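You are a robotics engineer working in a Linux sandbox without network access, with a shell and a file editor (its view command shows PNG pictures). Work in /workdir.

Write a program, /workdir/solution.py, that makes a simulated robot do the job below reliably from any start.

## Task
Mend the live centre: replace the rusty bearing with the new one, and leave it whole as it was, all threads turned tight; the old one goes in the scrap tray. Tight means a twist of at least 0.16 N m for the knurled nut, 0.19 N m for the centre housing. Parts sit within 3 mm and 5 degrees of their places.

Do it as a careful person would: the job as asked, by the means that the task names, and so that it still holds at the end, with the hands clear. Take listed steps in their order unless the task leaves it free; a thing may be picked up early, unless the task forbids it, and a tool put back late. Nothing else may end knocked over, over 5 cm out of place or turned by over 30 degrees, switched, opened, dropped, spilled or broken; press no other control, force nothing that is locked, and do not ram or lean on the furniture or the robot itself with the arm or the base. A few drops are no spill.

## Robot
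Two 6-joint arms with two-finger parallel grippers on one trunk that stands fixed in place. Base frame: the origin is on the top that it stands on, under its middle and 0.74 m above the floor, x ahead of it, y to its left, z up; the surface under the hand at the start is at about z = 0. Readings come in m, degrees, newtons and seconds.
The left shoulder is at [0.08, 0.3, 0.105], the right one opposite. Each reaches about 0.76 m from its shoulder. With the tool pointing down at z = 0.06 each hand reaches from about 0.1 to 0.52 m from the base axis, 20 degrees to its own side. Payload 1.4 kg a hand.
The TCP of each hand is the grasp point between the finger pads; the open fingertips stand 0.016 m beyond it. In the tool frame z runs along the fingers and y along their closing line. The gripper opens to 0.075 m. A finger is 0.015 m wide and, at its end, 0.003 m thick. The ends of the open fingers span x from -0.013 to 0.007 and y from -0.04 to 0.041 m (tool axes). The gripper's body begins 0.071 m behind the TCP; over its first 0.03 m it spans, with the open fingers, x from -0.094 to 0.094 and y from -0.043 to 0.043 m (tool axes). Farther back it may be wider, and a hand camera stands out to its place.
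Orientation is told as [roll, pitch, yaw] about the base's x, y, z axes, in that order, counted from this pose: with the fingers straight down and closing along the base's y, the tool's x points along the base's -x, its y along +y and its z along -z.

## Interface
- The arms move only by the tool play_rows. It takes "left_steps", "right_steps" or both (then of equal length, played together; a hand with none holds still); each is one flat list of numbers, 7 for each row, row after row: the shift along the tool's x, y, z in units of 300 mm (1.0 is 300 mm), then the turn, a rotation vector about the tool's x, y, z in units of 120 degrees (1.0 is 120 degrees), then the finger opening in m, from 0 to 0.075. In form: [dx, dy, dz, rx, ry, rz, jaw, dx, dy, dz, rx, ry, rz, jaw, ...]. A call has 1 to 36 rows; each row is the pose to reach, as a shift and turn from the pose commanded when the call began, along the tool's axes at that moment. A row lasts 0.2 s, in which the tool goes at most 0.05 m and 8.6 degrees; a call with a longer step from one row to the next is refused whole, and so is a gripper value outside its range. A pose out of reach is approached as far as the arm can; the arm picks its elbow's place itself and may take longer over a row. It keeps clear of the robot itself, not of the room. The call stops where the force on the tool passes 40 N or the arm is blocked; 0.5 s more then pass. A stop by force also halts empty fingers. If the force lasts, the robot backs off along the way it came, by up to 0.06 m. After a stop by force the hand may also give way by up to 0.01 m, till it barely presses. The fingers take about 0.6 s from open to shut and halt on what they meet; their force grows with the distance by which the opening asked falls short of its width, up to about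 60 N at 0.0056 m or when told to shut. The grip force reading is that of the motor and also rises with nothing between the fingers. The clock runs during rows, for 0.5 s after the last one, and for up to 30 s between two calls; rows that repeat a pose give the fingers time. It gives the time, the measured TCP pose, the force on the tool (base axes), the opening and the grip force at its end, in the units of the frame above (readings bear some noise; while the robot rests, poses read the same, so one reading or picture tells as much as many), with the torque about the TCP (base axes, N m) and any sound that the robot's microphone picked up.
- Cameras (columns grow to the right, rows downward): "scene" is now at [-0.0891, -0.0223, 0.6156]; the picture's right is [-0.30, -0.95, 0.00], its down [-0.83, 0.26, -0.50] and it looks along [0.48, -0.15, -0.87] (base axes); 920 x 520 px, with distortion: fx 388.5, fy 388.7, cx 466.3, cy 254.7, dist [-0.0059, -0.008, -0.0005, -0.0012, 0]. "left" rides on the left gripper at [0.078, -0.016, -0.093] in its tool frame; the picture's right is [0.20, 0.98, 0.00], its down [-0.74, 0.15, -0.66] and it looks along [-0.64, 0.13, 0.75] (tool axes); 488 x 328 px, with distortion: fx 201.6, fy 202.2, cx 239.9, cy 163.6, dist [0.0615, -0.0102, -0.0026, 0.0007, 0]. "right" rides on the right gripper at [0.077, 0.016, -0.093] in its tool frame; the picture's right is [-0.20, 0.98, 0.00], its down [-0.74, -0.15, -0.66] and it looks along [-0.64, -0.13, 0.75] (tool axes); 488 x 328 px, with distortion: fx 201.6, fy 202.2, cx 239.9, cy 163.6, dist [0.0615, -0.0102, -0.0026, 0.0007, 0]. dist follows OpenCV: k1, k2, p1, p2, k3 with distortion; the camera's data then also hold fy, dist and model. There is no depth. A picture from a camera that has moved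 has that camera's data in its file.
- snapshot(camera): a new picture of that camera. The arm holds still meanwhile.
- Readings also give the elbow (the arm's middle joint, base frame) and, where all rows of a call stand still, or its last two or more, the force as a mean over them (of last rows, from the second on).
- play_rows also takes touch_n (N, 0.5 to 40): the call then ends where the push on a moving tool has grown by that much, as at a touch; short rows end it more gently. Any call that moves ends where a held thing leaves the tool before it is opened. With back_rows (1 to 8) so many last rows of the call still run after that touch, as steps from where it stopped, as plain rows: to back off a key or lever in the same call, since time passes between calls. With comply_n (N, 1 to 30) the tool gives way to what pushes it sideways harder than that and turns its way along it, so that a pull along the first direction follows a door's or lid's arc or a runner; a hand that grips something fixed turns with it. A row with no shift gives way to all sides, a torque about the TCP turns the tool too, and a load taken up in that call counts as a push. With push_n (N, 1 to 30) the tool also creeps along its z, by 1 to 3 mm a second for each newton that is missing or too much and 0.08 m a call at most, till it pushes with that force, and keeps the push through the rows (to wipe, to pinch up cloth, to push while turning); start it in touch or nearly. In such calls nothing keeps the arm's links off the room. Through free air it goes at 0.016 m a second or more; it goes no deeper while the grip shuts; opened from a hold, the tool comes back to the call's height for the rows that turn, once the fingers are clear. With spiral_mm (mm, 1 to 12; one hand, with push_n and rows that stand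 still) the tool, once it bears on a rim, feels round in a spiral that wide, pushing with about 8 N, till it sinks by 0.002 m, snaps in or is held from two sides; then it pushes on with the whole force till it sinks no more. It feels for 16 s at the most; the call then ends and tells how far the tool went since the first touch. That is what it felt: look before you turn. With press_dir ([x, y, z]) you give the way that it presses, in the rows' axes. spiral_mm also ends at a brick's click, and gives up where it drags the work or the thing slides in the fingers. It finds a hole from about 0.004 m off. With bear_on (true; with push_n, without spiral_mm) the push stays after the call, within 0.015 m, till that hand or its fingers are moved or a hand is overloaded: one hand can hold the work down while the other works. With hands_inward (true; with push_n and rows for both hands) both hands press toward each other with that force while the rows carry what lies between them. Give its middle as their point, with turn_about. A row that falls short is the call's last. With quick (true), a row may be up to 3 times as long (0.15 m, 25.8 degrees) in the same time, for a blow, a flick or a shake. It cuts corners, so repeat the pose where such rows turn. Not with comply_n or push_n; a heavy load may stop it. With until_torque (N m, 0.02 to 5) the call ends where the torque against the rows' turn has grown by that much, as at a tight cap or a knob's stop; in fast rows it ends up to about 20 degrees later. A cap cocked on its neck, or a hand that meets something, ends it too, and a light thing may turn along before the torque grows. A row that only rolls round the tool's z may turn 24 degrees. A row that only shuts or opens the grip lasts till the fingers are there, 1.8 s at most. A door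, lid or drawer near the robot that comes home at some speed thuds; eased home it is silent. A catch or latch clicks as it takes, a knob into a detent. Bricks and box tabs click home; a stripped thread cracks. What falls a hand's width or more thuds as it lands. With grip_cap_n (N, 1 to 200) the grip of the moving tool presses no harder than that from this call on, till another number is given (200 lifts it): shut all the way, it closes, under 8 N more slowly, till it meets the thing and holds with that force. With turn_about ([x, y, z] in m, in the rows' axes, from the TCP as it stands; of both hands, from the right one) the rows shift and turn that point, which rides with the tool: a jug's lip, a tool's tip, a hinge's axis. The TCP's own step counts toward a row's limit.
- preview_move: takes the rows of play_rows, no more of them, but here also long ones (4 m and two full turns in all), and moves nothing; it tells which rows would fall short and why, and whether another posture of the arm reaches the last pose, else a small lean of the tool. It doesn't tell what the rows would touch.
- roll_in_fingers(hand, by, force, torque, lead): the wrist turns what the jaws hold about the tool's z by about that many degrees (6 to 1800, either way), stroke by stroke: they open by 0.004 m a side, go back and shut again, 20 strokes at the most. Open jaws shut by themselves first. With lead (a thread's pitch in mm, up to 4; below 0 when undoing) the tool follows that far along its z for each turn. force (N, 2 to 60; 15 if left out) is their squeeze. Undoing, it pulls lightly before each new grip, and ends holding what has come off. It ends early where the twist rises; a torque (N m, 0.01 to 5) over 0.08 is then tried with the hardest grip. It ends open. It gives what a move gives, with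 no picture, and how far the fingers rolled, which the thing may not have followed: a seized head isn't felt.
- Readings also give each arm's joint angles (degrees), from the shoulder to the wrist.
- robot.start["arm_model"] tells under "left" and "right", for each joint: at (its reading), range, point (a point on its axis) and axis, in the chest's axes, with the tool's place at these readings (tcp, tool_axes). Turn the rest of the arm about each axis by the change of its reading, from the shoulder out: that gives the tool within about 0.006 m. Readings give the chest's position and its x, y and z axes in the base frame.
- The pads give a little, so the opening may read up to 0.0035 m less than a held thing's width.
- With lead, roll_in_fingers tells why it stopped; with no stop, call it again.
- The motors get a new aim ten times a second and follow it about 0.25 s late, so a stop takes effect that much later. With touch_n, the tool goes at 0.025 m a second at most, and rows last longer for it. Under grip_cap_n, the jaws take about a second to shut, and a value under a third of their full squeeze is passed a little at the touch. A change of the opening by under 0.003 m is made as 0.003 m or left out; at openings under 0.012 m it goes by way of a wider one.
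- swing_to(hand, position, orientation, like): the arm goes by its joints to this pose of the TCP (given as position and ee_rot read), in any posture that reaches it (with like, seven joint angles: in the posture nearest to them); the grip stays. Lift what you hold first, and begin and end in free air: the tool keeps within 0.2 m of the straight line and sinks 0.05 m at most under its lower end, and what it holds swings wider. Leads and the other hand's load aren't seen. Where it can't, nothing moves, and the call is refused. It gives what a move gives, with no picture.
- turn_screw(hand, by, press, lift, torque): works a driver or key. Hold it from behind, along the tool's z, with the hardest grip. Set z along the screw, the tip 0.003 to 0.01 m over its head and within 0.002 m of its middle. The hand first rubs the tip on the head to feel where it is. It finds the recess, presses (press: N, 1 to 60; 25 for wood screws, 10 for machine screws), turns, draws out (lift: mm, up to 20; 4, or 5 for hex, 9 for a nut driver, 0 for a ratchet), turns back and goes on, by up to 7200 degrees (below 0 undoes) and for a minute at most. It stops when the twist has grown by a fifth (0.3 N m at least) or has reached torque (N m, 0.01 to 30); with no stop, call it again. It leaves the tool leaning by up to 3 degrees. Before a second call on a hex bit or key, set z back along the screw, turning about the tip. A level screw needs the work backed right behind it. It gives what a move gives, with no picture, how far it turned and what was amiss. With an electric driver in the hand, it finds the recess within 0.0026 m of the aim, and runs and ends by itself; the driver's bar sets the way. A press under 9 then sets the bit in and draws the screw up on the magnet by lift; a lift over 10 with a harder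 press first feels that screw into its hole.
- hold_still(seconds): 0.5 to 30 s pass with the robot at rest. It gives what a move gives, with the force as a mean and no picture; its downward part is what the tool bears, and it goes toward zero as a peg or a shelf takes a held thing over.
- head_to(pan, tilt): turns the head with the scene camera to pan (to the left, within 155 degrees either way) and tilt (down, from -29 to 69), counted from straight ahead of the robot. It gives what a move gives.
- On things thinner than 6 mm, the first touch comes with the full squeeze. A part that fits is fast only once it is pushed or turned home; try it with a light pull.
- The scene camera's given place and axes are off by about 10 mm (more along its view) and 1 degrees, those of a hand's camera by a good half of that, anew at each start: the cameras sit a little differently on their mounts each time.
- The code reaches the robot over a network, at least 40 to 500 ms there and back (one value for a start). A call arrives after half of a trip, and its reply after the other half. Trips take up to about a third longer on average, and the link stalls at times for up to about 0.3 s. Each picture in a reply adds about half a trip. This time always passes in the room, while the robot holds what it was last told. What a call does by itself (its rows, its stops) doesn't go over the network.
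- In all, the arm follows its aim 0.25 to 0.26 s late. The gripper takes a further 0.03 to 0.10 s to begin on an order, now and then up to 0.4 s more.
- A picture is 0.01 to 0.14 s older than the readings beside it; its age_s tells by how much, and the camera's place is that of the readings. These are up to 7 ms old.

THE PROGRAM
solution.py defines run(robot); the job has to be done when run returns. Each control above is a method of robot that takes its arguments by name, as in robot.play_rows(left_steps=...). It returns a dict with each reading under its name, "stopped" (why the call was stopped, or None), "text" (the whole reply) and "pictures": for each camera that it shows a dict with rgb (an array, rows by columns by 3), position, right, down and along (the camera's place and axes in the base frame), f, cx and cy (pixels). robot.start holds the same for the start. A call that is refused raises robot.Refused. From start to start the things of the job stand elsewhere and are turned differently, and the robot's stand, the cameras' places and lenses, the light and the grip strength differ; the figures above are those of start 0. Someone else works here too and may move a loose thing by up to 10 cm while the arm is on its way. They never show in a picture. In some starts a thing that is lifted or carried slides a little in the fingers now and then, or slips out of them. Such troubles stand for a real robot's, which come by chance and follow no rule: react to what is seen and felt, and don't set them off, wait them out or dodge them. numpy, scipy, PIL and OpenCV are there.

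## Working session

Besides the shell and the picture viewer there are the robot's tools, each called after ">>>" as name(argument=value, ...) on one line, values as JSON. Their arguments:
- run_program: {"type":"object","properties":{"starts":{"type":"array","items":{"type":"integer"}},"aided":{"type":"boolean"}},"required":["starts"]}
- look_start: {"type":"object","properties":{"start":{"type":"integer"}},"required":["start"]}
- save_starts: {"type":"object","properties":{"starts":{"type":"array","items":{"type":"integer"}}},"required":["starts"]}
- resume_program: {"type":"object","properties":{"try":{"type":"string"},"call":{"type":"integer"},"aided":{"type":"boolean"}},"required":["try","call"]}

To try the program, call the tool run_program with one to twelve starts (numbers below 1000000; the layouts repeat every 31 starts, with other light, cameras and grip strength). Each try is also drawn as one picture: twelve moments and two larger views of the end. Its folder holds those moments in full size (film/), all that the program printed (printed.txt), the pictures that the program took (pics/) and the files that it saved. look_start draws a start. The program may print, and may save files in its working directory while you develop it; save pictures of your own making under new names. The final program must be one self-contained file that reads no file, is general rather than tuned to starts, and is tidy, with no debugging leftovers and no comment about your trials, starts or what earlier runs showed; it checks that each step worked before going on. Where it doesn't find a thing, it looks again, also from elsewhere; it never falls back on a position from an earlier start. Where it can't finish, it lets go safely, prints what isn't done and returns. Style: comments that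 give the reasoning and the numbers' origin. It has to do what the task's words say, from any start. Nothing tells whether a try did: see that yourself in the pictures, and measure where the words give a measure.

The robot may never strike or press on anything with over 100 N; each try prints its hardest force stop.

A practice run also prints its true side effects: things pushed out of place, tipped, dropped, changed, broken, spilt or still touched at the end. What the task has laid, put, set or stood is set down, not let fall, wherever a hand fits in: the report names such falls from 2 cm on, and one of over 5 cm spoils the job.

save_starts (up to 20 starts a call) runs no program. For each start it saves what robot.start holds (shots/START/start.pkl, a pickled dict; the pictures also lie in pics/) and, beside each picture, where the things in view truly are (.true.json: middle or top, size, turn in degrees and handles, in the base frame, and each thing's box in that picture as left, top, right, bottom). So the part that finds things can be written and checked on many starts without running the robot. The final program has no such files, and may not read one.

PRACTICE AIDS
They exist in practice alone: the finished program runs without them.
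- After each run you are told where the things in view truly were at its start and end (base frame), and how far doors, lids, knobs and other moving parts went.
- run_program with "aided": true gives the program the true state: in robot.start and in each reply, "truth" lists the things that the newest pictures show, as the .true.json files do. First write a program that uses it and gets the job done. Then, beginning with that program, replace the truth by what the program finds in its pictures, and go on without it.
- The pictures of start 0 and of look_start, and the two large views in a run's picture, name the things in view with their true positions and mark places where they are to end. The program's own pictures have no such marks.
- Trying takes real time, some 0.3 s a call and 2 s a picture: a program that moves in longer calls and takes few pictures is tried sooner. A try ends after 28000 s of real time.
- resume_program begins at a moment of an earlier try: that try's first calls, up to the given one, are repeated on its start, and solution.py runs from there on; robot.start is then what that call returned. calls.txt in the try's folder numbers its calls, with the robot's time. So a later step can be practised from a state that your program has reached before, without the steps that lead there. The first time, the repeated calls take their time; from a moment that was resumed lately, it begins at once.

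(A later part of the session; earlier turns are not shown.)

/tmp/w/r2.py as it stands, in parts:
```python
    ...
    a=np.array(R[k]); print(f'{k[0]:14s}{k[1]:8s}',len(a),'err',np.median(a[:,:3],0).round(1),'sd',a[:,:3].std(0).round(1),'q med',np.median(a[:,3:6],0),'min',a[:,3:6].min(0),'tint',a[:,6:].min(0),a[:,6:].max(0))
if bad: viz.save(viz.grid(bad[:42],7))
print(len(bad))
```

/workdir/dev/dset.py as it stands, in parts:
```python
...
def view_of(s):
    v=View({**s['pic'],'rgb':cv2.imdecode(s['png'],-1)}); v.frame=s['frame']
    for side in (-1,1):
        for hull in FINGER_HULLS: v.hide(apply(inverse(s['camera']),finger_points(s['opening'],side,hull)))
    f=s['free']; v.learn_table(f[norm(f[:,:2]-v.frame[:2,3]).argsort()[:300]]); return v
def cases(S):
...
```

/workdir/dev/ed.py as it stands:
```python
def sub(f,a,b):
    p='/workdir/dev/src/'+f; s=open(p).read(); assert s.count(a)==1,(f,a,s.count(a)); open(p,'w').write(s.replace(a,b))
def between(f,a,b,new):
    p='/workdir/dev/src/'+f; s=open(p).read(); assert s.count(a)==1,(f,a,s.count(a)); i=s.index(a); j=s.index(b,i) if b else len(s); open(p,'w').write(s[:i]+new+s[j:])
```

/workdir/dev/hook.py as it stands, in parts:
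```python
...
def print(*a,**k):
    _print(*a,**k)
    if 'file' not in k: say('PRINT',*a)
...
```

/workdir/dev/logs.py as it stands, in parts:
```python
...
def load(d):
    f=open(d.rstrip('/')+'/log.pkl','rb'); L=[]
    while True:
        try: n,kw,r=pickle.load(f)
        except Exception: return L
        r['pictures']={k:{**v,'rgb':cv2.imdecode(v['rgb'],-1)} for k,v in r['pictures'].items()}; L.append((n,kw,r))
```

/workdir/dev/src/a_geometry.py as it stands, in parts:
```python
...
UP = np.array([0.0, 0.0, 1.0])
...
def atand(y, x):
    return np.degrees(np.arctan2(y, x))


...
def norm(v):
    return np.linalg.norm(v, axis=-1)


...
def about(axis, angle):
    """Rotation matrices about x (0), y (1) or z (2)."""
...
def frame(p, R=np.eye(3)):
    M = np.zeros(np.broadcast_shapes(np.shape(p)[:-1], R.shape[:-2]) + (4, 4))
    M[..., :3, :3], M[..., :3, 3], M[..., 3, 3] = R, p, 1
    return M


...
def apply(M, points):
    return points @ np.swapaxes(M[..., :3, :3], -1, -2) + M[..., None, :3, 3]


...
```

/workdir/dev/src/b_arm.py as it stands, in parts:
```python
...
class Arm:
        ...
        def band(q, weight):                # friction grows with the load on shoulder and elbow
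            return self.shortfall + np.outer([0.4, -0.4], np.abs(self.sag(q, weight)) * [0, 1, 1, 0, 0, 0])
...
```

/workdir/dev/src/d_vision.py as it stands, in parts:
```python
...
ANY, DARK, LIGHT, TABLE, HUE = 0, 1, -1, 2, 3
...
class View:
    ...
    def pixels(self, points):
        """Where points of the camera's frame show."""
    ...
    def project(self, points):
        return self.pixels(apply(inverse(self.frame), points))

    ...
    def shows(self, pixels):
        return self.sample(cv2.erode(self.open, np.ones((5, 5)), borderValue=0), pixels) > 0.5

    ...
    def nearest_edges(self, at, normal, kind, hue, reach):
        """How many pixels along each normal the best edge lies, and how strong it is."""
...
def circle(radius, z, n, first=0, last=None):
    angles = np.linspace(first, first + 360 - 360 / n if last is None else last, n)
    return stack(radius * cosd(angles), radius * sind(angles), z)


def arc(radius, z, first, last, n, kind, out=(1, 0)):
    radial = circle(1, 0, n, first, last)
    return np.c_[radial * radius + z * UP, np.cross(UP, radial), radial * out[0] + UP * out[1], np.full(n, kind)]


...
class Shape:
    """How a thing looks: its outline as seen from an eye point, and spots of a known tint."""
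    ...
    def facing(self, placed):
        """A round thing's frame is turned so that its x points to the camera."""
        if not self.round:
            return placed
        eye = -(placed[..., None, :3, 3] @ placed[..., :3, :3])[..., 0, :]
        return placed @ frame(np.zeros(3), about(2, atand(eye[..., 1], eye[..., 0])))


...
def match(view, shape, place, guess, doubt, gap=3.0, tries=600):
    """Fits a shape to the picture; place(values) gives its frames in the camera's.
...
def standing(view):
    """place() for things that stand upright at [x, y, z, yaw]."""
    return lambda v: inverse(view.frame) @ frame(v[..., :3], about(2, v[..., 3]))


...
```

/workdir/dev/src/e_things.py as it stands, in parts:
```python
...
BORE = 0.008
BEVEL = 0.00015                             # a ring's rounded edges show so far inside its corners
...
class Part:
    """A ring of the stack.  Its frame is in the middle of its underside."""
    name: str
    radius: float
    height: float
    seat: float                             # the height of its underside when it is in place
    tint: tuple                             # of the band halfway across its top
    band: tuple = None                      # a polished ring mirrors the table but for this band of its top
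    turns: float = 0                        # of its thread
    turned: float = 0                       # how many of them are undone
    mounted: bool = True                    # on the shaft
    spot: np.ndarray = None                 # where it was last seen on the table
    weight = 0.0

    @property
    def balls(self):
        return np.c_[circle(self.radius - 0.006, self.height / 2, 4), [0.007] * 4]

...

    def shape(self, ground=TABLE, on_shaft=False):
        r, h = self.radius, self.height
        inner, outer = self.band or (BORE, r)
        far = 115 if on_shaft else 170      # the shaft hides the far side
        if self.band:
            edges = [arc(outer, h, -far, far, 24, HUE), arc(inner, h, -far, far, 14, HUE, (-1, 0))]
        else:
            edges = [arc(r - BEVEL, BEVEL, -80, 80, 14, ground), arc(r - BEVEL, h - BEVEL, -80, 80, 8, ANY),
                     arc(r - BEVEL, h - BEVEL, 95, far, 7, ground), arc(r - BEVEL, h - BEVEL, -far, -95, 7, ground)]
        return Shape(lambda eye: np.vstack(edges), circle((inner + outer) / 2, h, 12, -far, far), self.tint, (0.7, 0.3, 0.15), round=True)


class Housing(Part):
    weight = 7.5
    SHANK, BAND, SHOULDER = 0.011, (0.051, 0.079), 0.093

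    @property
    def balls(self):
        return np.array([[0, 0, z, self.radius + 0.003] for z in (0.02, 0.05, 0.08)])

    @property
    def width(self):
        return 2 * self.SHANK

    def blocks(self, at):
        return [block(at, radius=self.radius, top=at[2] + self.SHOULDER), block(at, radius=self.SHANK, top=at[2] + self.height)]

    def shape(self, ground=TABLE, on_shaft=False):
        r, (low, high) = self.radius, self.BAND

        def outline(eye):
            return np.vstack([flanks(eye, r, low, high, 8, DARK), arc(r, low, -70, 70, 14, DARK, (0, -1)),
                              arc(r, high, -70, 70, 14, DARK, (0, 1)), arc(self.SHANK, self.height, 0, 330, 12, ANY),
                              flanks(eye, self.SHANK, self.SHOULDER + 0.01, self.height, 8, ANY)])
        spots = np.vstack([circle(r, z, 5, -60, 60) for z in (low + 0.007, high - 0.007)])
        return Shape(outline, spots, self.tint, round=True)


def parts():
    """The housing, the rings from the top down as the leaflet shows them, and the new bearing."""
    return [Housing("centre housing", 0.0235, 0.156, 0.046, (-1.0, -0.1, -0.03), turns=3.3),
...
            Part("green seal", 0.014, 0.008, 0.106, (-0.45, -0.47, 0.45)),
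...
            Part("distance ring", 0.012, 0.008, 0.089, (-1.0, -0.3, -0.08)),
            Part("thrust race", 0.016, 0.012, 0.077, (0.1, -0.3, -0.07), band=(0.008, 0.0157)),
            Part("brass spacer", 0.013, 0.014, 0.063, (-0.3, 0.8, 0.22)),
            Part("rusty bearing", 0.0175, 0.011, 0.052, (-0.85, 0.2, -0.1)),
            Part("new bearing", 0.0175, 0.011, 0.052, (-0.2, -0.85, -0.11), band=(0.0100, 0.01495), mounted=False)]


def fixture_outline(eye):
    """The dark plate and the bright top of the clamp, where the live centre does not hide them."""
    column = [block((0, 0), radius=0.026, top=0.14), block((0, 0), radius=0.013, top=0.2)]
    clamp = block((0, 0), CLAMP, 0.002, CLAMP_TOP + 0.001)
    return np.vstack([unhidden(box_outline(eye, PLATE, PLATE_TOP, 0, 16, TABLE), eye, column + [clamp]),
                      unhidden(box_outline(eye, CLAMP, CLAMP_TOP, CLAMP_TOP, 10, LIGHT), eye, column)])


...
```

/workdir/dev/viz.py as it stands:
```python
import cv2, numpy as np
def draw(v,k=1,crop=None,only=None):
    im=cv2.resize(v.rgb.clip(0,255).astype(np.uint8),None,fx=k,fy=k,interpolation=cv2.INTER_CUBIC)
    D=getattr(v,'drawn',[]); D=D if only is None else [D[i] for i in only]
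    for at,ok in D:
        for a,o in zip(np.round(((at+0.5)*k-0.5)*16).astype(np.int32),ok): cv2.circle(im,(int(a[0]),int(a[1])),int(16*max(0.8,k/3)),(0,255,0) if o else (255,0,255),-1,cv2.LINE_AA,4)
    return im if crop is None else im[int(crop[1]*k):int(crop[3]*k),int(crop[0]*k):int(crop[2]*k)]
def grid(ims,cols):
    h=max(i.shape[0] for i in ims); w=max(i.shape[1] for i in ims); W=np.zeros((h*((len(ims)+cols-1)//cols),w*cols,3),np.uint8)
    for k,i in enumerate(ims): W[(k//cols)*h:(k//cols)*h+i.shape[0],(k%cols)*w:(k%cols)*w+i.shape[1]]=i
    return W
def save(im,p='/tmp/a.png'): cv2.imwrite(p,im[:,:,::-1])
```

```bash
cd /workdir; grep -n "" runs/024_start9/out.txt | cut -c1-215 | sed -n 12,95p
```

```text
12:    #3 t=6.5 swing r n=0 p=[399.3, -291.7, 124.7] e=[1.2, 0.1, -0.5] F=[0.6, -0.2, -0.5] Tz=0.02 o=0.075 g=0.0 
13:    #4 t=10.0 play_ r n=12 p=[269.8, -295.2, 406.3] e=[-0.2, -64.0, 0.6] F=[0.1, 2.3, 1.8] Tz=-0.08 o=0.04 g=0.2 
14:    #5 t=11.6 head_ r n=0 p=[269.7, -294.0, 406.0] e=[-0.3, -64.0, 1.2] F=[-0.1, 2.6, 1.7] Tz=-0.08 o=0.04 g=0.0 
15:    #6 snapshot scene
16:  feet [1.00: o1.00 c0.97 t1.00] [0.0052, 0.0003, 0.0126, 0.0013, 0.003, -0.0224]
17:  fixture [1.00: o1.00 c1.00 t0.95] [0.1901, -0.0596, 0.0003, 0.0264] 
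18:  leaflet [0.98: o0.98 c0.98 t0.86] [0.4001, -0.0097, 0.0034, -94.3095]
19:  tray [0.65: o0.65 c0.78 t0.87] [0.2035, -0.3913, -0.0019, 91.4678]
20:  spy new bearing [0.86: o0.86 c0.96 t0.86] [0.1357, 0.1293, 0.0002, -0.0] tint [ 0.13 -0.6  -0.11]
21:  stance yaw_rel 0 tilt 10 room 31
22:    #7 t=16.3 play_ r n=8 p=[145.0, -141.4, 168.2] e=[0.0, -9.9, 61.5] F=[0.2, -0.2, 1.4] Tz=-0.03 o=0.04 g=0.1 
23:    #8 snapshot right
24:  fixture [0.85: o0.85 c1.00 t0.84] [-0.93, 0.2611, -1.1098, 3.0782, 0.5232, 1.9302] shift [-1.89 -9.46  4.28 -2.91 -2.21]
25:=== centre housing: park
26:  stance yaw_rel 0 tilt 35 room 88
27:    #9 t=19.5 play_ r n=5 p=[192.6, -44.7, 233.3] e=[-0.4, -17.7, 64.4] F=[-1.7, -3.2, -3.1] Tz=-0.06 o=0.06 g=0.1 
28:  swing (np.int64(245), np.int64(-125), np.int64(120), 0)
29:    #10 t=21.6 play_ r n=6 p=[191.0, -48.9, 154.9] e=[0.3, -2.5, 64.3] F=[-0.6, 0.9, 1.9] Tz=-0.06 o=0.06 g=0.2 
30:    #11 snapshot right
31:  fixture [1.00: o1.00 c1.00 t0.76] [-1.345, 0.6153, -0.692, 2.1992, -0.2476, 1.1582] shift [ 1.52  2.04 -3.74  0.36  0.11]
32:  mounted centre housing [0.60: o0.60 c0.72 t0.78] [0.1906, -0.0603, 0.0469, -0.0] tint [-0.9  -0.09 -0.04]
33:  swing (np.int64(245), np.int64(-125), np.int64(120), 0)
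34:    #12 t=28.1 play_ r n=22 p=[186.8, -50.1, 162.5] e=[-2.5, 0.7, -177.1] F=[1.4, 2.2, 1.7] Tz=-0.1 o=0.0228 g=51.4 
35:  stroke turned 0.67 twist 0.1 lag [-0.19 -0.99  0.96  1.29 -0.32 -1.85]
36:    #13 t=34.8 play_ r n=27 p=[187.2, -50.1, 163.0] e=[-2.6, 0.7, -177.3] F=[1.3, 2.4, 1.5] Tz=-0.09 o=0.0231 g=51.1 
37:        T centre housing [0.19, -0.06, 0.126] tilt 0 z [0.048, 0.204]
38:  stroke turned 1.33 twist 0.09 lag [-0.14 -0.95  0.86  1.46 -0.3  -2.01]
39:    #14 t=41.5 play_ r n=27 p=[185.9, -50.2, 164.2] e=[-2.2, 0.5, -177.3] F=[2.1, 2.8, 1.2] Tz=-0.09 o=0.0226 g=50.6 
40:  stroke turned 2.00 twist 0.09 lag [-0.36 -1.24  1.22  0.96 -0.29 -2.23]
41:    #15 t=48.2 play_ r n=27 p=[187.0, -50.5, 165.1] e=[-2.0, 1.0, -177.1] F=[0.0, 2.0, -0.2] Tz=-0.04 o=0.0229 g=51.1 
42:        T centre housing [0.19, -0.06, 0.128] tilt 0 z [0.05, 0.206]
43:  stroke turned 2.67 twist 0.04 lag [-0.45 -1.26  1.07  1.03  0.9  -2.06]
44:    #16 t=55.0 play_ r n=27 p=[187.2, -49.4, 165.8] e=[-2.0, 1.2, -176.8] F=[0.0, 2.8, 1.7] Tz=-0.05 o=0.0228 g=50.5 
45:  stroke turned 3.33 twist 0.05 lag [-0.52 -1.3   1.05  1.28  0.71 -1.87]
46:    #17 t=61.7 play_ r n=27 p=[187.2, -50.2, 166.4] e=[-2.2, 0.9, -176.6] F=[-1.0, 2.3, 2.1] Tz=-0.06 o=0.0229 g=51.5 
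47:  stroke turned 4.00 twist 0.06 lag [-0.26 -1.13  1.09  1.11 -0.61 -1.38]
48:    #18 t=63.4 play_ r n=3 p=[186.5, -50.1, 165.3] e=[-1.6, 0.9, -176.4] F=[-0.3, -2.6, -1.6] Tz=0.04 o=0.042 g=0.1 
49:    #19 t=66.7 play_ r n=12 p=[188.1, -53.4, 163.8] e=[-0.2, -1.9, 62.3] F=[-1.8, -3.2, -2.3] Tz=0.04 o=0.042 g=0.1 
50:    #20 t=68.9 play_ r n=6 p=[187.1, -52.6, 174.1] e=[-1.5, -37.0, 64.8] F=[0.8, 1.5, 2.6] Tz=-0.07 o=0.0499 g=0.0 
51:    #21 t=70.5 play_ r n=3 p=[188.6, -52.7, 174.6] e=[-1.2, -37.3, 64.5] F=[-0.1, 2.7, 1.1] Tz=-0.04 o=0.0499 g=0.1 
52:    #22 t=71.9 play_ r n=3 p=[188.7, -52.6, 171.2] e=[-1.1, -36.8, 64.3] F=[-0.1, 0.4, 1.1] Tz=0.0 o=0.0499 g=0.1 
53:    #23 t=73.4 play_ r n=3 p=[188.3, -52.9, 172.6] e=[-1.1, -37.1, 64.2] F=[0.8, 1.5, 1.3] Tz=0.01 o=0.0499 g=0.1 
54:    #24 t=75.1 play_ r n=3 p=[188.5, -53.1, 173.4] e=[-1.0, -37.3, 64.1] F=[1.0, 1.3, 2.1] Tz=0.04 o=0.0226 g=51.1 
55:    #25 t=77.1 play_ r n=5 p=[191.2, -50.2, 183.1] e=[-2.5, -37.4, 79.9] F=[-2.5, -1.2, -8.8] Tz=-0.06 o=0.0226 g=51.2 
56:        T centre housing [0.19, -0.057, 0.138] tilt 0 z [0.06, 0.216]
57:    #26 t=79.3 play_ r n=7 p=[192.7, -47.2, 265.7] e=[-3.0, -38.2, 80.6] F=[0.4, -2.7, -9.5] Tz=-0.01 o=0.0226 g=51.3 
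58:        T centre housing [0.193, -0.054, 0.221] tilt 1 z [0.142, 0.299]
59:=== centre housing: park
60:  housing spot [ 0.42 -0.31  0.  ] 0.03575069040060043 0.07
61:  stance yaw_rel 0 tilt 35 room 36
62:    #27 t=84.2 play_ r n=18 p=[427.7, -309.1, 152.0] e=[-1.1, -37.9, 0.7] F=[0.4, -0.2, -5.2] Tz=0.07 o=0.0226 g=51.1 
63:        T centre housing [0.427, -0.306, 0.109] tilt 1 z [0.031, 0.188]
64:    #28 snapshot right
65:  held centre housing [0.90: o0.90 c0.88 t0.77] [0.0025, -0.0001, 0.0038, -0.0018, -0.0331, -0.0] tint [-1.17 -0.14 -0.04]
66:  grasp [64.35 -0.08 96.7 ] level at 33.3
67:  held est-true mm [ -3.89 -10.04   0.93] tilt est 2.6 true 1
68:    #29 t=86.6 play_ r n=4 p=[428.8, -307.4, 130.8] e=[-0.9, -36.0, 0.4] F=[-0.5, -0.4, -4.2] Tz=0.07 o=0.0226 g=50.7 
69:        T centre housing [0.427, -0.307, 0.088] tilt 2 z [0.009, 0.167]
70:    #30 t=88.5 play_ r n=5 p=[432.2, -307.9, 121.5] e=[-1.3, -37.2, 0.5] F=[-0.7, -1.4, 3.2] Tz=0.02 o=0.0225 g=50.8 
71:        T centre housing [0.43, -0.308, 0.079] tilt 3 z [0.0, 0.159]
72:  touch: over 2.0 depth 5 side [ 6.03 -0.04]
73:    #31 t=90.3 play_ r n=3 p=[430.2, -309.4, 114.0] e=[-1.0, -36.0, 0.1] F=[-0.1, 0.5, 1.1] Tz=0.03 o=0.0565 g=0.1 
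74:        T centre housing [0.426, -0.307, 0.078] tilt 0 z [0.0, 0.156]
75:    #32 t=92.2 play_ r n=5 p=[431.7, -310.1, 185.7] e=[-1.2, -36.2, 0.0] F=[-3.2, 0.6, -1.6] Tz=0.02 o=0.0565 g=0.0 
76:=== knurled nut: park
77:  stance yaw_rel 0 tilt 0 room 81
78:    #33 t=95.5 play_ r n=10 p=[188.7, -51.1, 154.3] e=[-0.1, -2.6, 64.1] F=[-0.3, -2.5, -2.9] Tz=0.06 o=0.0495 g=0.1 
79:  swing (np.int64(245), np.int64(-125), np.int64(120), 0)
80:    #34 t=97.3 play_ r n=4 p=[187.9, -51.1, 132.3] e=[-0.3, -2.3, 63.9] F=[1.7, 2.2, 1.1] Tz=0.06 o=0.0495 g=0.0 
81:    #35 snapshot right
82:        T brass sleeve [0.19, -0.06, 0.07] tilt 0 z [0.063, 0.077]
83:        T thrust race [0.19, -0.06, 0.083] tilt 0 z [0.077, 0.089]
84:        T red bearing [0.19, -0.06, 0.102] tilt 0 z [0.097, 0.106]
85:        T green seal [0.19, -0.06, 0.11] tilt 0 z [0.106, 0.114]
86:        T knurled nut [0.19, -0.06, 0.121] tilt 0 z [0.115, 0.127]
87:        T rusty bearing [0.19, -0.06, 0.058] tilt 0 z [0.052, 0.063]
88:  fixture [1.00: o1.00 c0.99 t0.81] [-1.5473, 0.5106, -0.378, 2.0067, -0.4322, 1.0652] shift [ 0.2  -0.69 -0.83 -0.11 -0.02]
89:  mounted knurled nut [0.60: o0.60 c0.96 t0.79] [0.1919, -0.0582, 0.1129, 0.0] tint [-0.99 -0.36 -0.09]
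90:  swing (np.int64(245), np.int64(-125), np.int64(120), 0)
91:    #36 t=103.5 play_ r n=22 p=[185.3, -49.7, 136.8] e=[-2.2, 0.8, -177.3] F=[1.8, 2.0, 1.3] Tz=-0.07 o=0.0288 g=50.8 
92:  stroke turned 0.67 twist 0.07 lag [-0.46 -1.02  1.02  1.19 -0.35 -2.46]
93:    #37 t=110.3 play_ r n=27 p=[186.8, -50.2, 137.5] e=[-2.0, 1.3, -177.1] F=[0.1, 1.2, 0.4] Tz=-0.05 o=0.0286 g=51.0 
94:        T knurled nut [0.19, -0.06, 0.123] tilt 0 z [0.117, 0.129]
95:  stroke turned 1.33 twist 0.05 lag [-0.45 -1.05  0.87  1.33  0.79 -2.19]
```

```bash
cd /workdir; python3 - <<'E'
import sys; sys.path.insert(0,'dev')
from ed import *
sub('e_things.py','''    turns: float = 0                        # of its thread
''','''    drop: float = 0                         # the band's colour goes so far down the sides
    turns: float = 0                        # of its thread
''')
between('e_things.py','''    def shape(self, ground=TABLE, on_shaft=False):
        r, h = self.radius, self.height''','class Housing','''    def shape(self, ground=TABLE, on_shaft=False):
        r, h = self.radius, self.height
        inner, outer = self.band or (BORE, r)
        far = 115 if on_shaft else 172      # the shaft hides the far side
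        if self.band:
            edges = [arc(outer, h - self.drop, -75, 75, 12, HUE), arc(outer, h, 95, far, 6, HUE), arc(outer, h, -far, -95, 6, HUE)]
            if inner > BORE + 0.001 or not on_shaft:
                edges.append(arc(inner, h, -75, 75, 7, HUE, (-1, 0)))
            if not on_shaft:
                edges.append(arc(inner, h - self.drop, 110, 250, 6, HUE, (-1, 0)))
        else:
            edges = [arc(r - BEVEL, BEVEL, -80, 80, 14, ground), arc(r - BEVEL, h - BEVEL, -70, 70, 5, ANY),
                     arc(r - BEVEL, h - BEVEL, 95, far, 7, ground), arc(r - BEVEL, h - BEVEL, -far, -95, 7, ground)]
        # A flat top may mirror the dark hand or a lamp, so its lightness says little.
        return Shape(lambda eye: np.vstack(edges), circle((inner + outer) / 2, h, 12, -far, far), self.tint, (0.95, 0.3, 0.15), round=True)


''')
between('e_things.py','''            Part("knurled nut"''','''

def fixture_outline''','''            Part("knurled nut", 0.0147, 0.012, 0.115, (-0.8, -0.36, -0.09), turns=6.1),
            Part("green seal", 0.014, 0.008, 0.106, (-0.3, -0.47, 0.45)),
            Part("red bearing", 0.016, 0.009, 0.097, (-0.25, 0.38, -0.35), band=(0.0103, 0.01355)),
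            Part("distance ring", 0.012, 0.008, 0.089, (-0.9, -0.3, -0.08)),
            Part("thrust race", 0.016, 0.012, 0.077, (-0.1, -0.3, -0.07), band=(0.0082, 0.0158), drop=0.0027),
            Part("brass spacer", 0.013, 0.014, 0.063, (-0.2, 0.8, 0.22)),
            Part("rusty bearing", 0.0175, 0.011, 0.052, (-0.8, 0.25, -0.1)),
            Part("new bearing", 0.0175, 0.011, 0.052, (-0.2, -0.8, -0.11), band=(0.010, 0.01495), mounted=False)]
''')
E
sed -i 's/^    if m.merit<0.55: c=.*$/    if m.merit<0.55: c=np.clip(v.project(foot[None]+.005*UP)[0].astype(int),38,[450,290]); bad.append(cv2.putText(np.ascontiguousarray(viz.draw(v,2,crop=(c[0]-38,c[1]-38,c[0]+38,c[1]+38))),f"{kind[0]} o{m.outline:.2f} c{m.contrast:.2f} t{m.colour:.2f}",(2,12),0,.4,(255,255,0)))/; s/(kind==.loose. and (d>0.11/(kind=="mounted" and (d>0.06 or not s["at"])) or (kind=="loose" and (d>0.13/; s/bad\[:42\],7/bad[:54],9/' /tmp/w/r2.py; time python3 /tmp/w/r2.py /tmp/w/set1.pkl
```

```text
brass spacer  held     12 err [-3.3 -0.2 -0.3] sd [2.1 1.3 2.7] q med [0.9  0.96 0.5 ] min [0.83 0.91 0.  ] tint [-1.44  0.74  0.22] [3.62 1.28 0.36]
brass spacer  loose    16 err [-0.3  1.4  0.1] sd [2.5 1.8 0.8] q med [1.   0.98 0.74] min [0.94 0.87 0.37] tint [-0.12  0.41  0.17] [0.37 0.75 0.31]
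brass spacer  mounted  14 err [-0.9  0.2  0.3] sd [0.5 0.6 0.5] q med [0.91 0.99 0.78] min [0.79 0.97 0.65] tint [-0.92  0.73  0.22] [-0.36  0.83  0.26]
distance ring held     12 err [-1.8  1.  -1.1] sd [2.1 2.  1.2] q med [0.9  0.93 0.82] min [0.85 0.91 0.49] tint [-1.66 -0.29 -0.08] [-1.06 -0.01 -0.01]
distance ring loose    16 err [-2.2 -0.4 -0.5] sd [2.1 1.7 1.2] q med [0.94 0.99 0.93] min [0.88 0.93 0.88] tint [-0.87 -0.36 -0.09] [-0.44 -0.22 -0.06]
distance ring mounted  14 err [5.1 0.4 3.8] sd [2.4 1.1 3.5] q med [0.59 0.9  0.97] min [0.42 0.84 0.85] tint [-1.2  -0.34 -0.08] [-1.01 -0.23 -0.06]
green seal    held     14 err [-1.5  1.  -0.2] sd [2.1 1.4 0.5] q med [0.93 0.91 0.75] min [0.86 0.88 0.58] tint [-1.05 -0.49  0.37] [-0.76 -0.43  0.49]
green seal    loose    21 err [-0.4  0.   0.2] sd [1.8 1.7 1.3] q med [0.97 1.   0.9 ] min [0.85 0.86 0.67] tint [-0.29 -0.46  0.33] [ 0.07 -0.37  0.45]
green seal    mounted  14 err [2.  0.5 2.4] sd [1.2 0.5 0.7] q med [0.79 0.95 0.86] min [0.67 0.89 0.78] tint [-0.76 -0.46  0.39] [-0.5  -0.42  0.45]
knurled nut   held     14 err [-1.7 -0.2 -1.7] sd [1.3 1.5 0.8] q med [0.87 0.93 0.88] min [0.86 0.92 0.58] tint [-1.81 -0.37 -0.09] [-0.99 -0.27 -0.07]
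knurled nut   loose    26 err [-1.4  0.1 -0.9] sd [1.7 1.2 1.3] q med [0.89 0.97 0.96] min [0.79 0.74 0.64] tint [-0.9  -0.37 -0.09] [-0.17 -0.22 -0.05]
knurled nut   mounted  26 err [-1.2  0.5 -0.5] sd [1.9 0.7 0.9] q med [0.82 0.95 0.96] min [0.67 0.92 0.83] tint [-1.32 -0.37 -0.09] [-0.89 -0.26 -0.07]
new bearing   loose    38 err [-1.2 -0.2 -0.7] sd [1.7 1.5 1.2] q med [0.7  1.   0.52] min [0.65 0.92 0.3 ] tint [-0.56 -1.26 -0.13] [-0.03 -0.79 -0.09]
red bearing   held     13 err [-0.8 -1.3  0.1] sd [2.3 1.4 1.3] q med [1.   0.97 0.65] min [0.91 0.84 0.54] tint [-0.96  0.33 -0.44] [-0.45  0.63 -0.34]
red bearing   loose    2 err [-1.2  0.7 -2.8] sd [1.  0.1 1.8] q med [0.99 0.98 0.81] min [0.97 0.97 0.77] tint [-0.17  0.29 -0.41] [-0.04  0.51 -0.31]
red bearing   mounted  13 err [-2.1  0.5 -2.1] sd [0.6 0.6 0.3] q med [1.   1.   0.78] min [0.97 0.99 0.59] tint [-0.82  0.34 -0.43] [-0.46  0.6  -0.35]
rusty bearing held     14 err [-6.7 -0.2  0. ] sd [3.6 1.6 2.6] q med [0.91 0.88 0.02] min [0.68 0.85 0.  ] tint [-1.31 -0.72 -0.1 ] [3.77 0.24 0.05]
rusty bearing loose    4 err [ 0.4 -0.2  0.7] sd [0.7 0.1 0.6] q med [0.94 0.98 0.89] min [0.94 0.98 0.86] tint [-0.96  0.07 -0.09] [-0.86  0.13 -0.09]
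rusty bearing mounted  13 err [ 0.9 -0.   1.1] sd [0.5 0.6 0.4] q med [0.91 0.95 0.72] min [0.73 0.92 0.69] tint [-1.25  0.   -0.1 ] [-0.9   0.09 -0.09]
thrust race   held     12 err [-0.4 -0.2  0.4] sd [1.9 1.6 1. ] q med [0.96 0.95 0.74] min [0.93 0.91 0.59] tint [-1.2  -0.29 -0.08] [-0.49 -0.2  -0.06]
thrust race   loose    1 err [ 0.3 -0.4  0.6] sd [0. 0. 0.] q med [0.92 0.97 0.74] min [0.92 0.97 0.74] tint [ 0.64 -0.28 -0.07] [ 0.64 -0.28 -0.07]
thrust race   mounted  12 err [-0.7  0.1  0.3] sd [0.9 0.6 0.5] q med [0.92 0.84 0.88] min [0.83 0.78 0.81] tint [-0.8  -0.31 -0.07] [-0.06 -0.23 -0.06]
13
real	0m10.832s
user	0m10.842s
sys	0m0.180s
```

View /tmp/a.png

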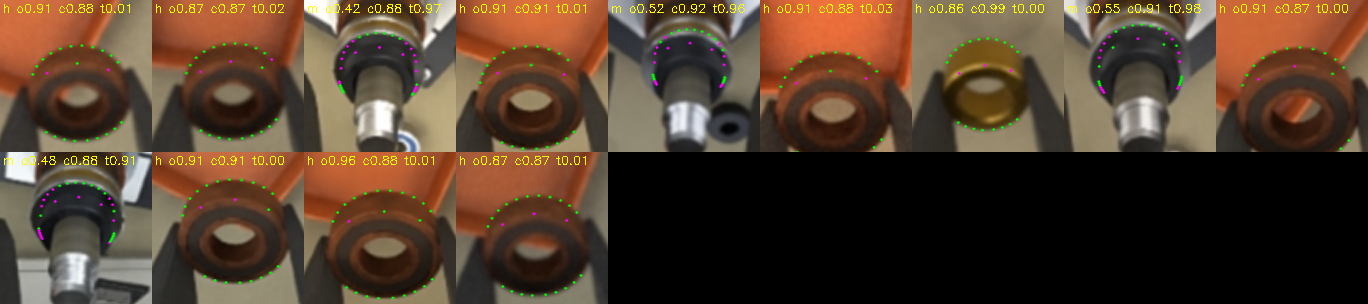

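```bash
cd /workdir; cat > /tmp/w/band.py <<'E'
import sys; sys.path.insert(0,'/workdir/dev')
from dset import *
S=pickle.load(open('/tmp/w/set1.pkl','rb')); C=[]; name=sys.argv[1]
for s,p,foot,kind,d in cases(S):
    if name not in p.name or (kind=='mounted' and (d>0.06 or not s['at'])) or (kind=='loose' and d>0.13): continue
    v=view_of(s)
    if kind=='loose' and not v.shows(v.project(foot+circle(p.radius,p.height,8))).all(): continue
    C.append((v,foot,kind,p))
print(len(C)); p=C[0][3]
for it in range(3):
    res=[];err=[]
    for v,foot,kind,_ in C:
        sh=p.shape(ANY,kind=='mounted'); E=sh.outline(0); inner=norm(E[:,:2])<np.mean(p.band); near=E[:,0]>0; idx=inner*2+near
        v.drawn=[]; m=match(v,sh,standing(v),[*foot,0],[.004,.004,.0005,1],gap=2.5,tries=600)
        pl=sh.facing(standing(v)(m.values)); at,n=v.outline(pl,E); shift,st=v.nearest_edges(at,n,E[:,9],sh.hue,2.5)
        g=((v.pixels(apply(pl,E[:,:3]+0.001*E[:,6:9]))-at)*n).sum(1); ok=(st>0)&v.shows(at)
        res.append([np.median((shift/g)[ok&(idx==k)]) if (ok&(idx==k)).any() else np.nan for k in range(4)])
        e=v.frame[:3,3]-foot; err.append([*(m.values[:3]-foot)@about(2,atand(e[1],e[0]))*1000,m.outline,m.contrast,m.colour])
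    r=np.nanmedian(res,0); err=np.array(err); print(np.array(p.band)*1000,'res outer far,near; inner far,near',r,np.nanstd(res,0),np.median(err,0))
    p.band=(p.band[0]-r[2:].mean()/1000,p.band[1]+r[:2].mean()/1000)
ims=[]
for v,foot,kind,_ in C[::max(len(C)//12,1)][:12]:
    c=np.clip(v.project(foot[None]+.006*UP)[0].astype(int),38,[450,290]); ims.append(viz.draw(v,3,crop=(c[0]-38,c[1]-38,c[0]+38,c[1]+38)))
viz.save(viz.grid(ims,6))
E
python3 /tmp/w/band.py red; python3 /tmp/w/band.py new
```

```text
28
[10.3  13.55] res outer far,near; inner far,near [-0.18 -0.17 -0.21 -0.32] [0.12 0.09 0.15 0.1 ] [-1.07 -0.   -0.7   1.    1.    0.68]
[10.57 13.38] res outer far,near; inner far,near [-0.05 -0.03  0.04  0.  ] [0.13 0.06 0.15 0.06] [-0.79 -0.02 -0.32  1.    1.    0.67]
[10.54 13.34] res outer far,near; inner far,near [-0.03 -0.02  0.03 -0.  ] [0.13 0.06 0.14 0.06] [-0.66 -0.03 -0.17  1.    1.    0.67]
166
[10.   14.95] res outer far,near; inner far,near [-0.16 -0.09 -0.59 -0.67] [0.14 0.06 0.14 0.13] [-0.77 -0.35 -0.34  0.78  1.    0.49]
[10.63 14.82] res outer far,near; inner far,near [-0.03 -0.02  0.01  0.01] [0.13 0.06 0.11 0.09] [-0.57 -0.35 -0.18  1.    1.    0.47]
[10.61 14.8 ] res outer far,near; inner far,near [-0.02 -0.01  0.    0.01] [0.13 0.06 0.11 0.09] [-0.49 -0.34 -0.1   1.    1.    0.47]
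```

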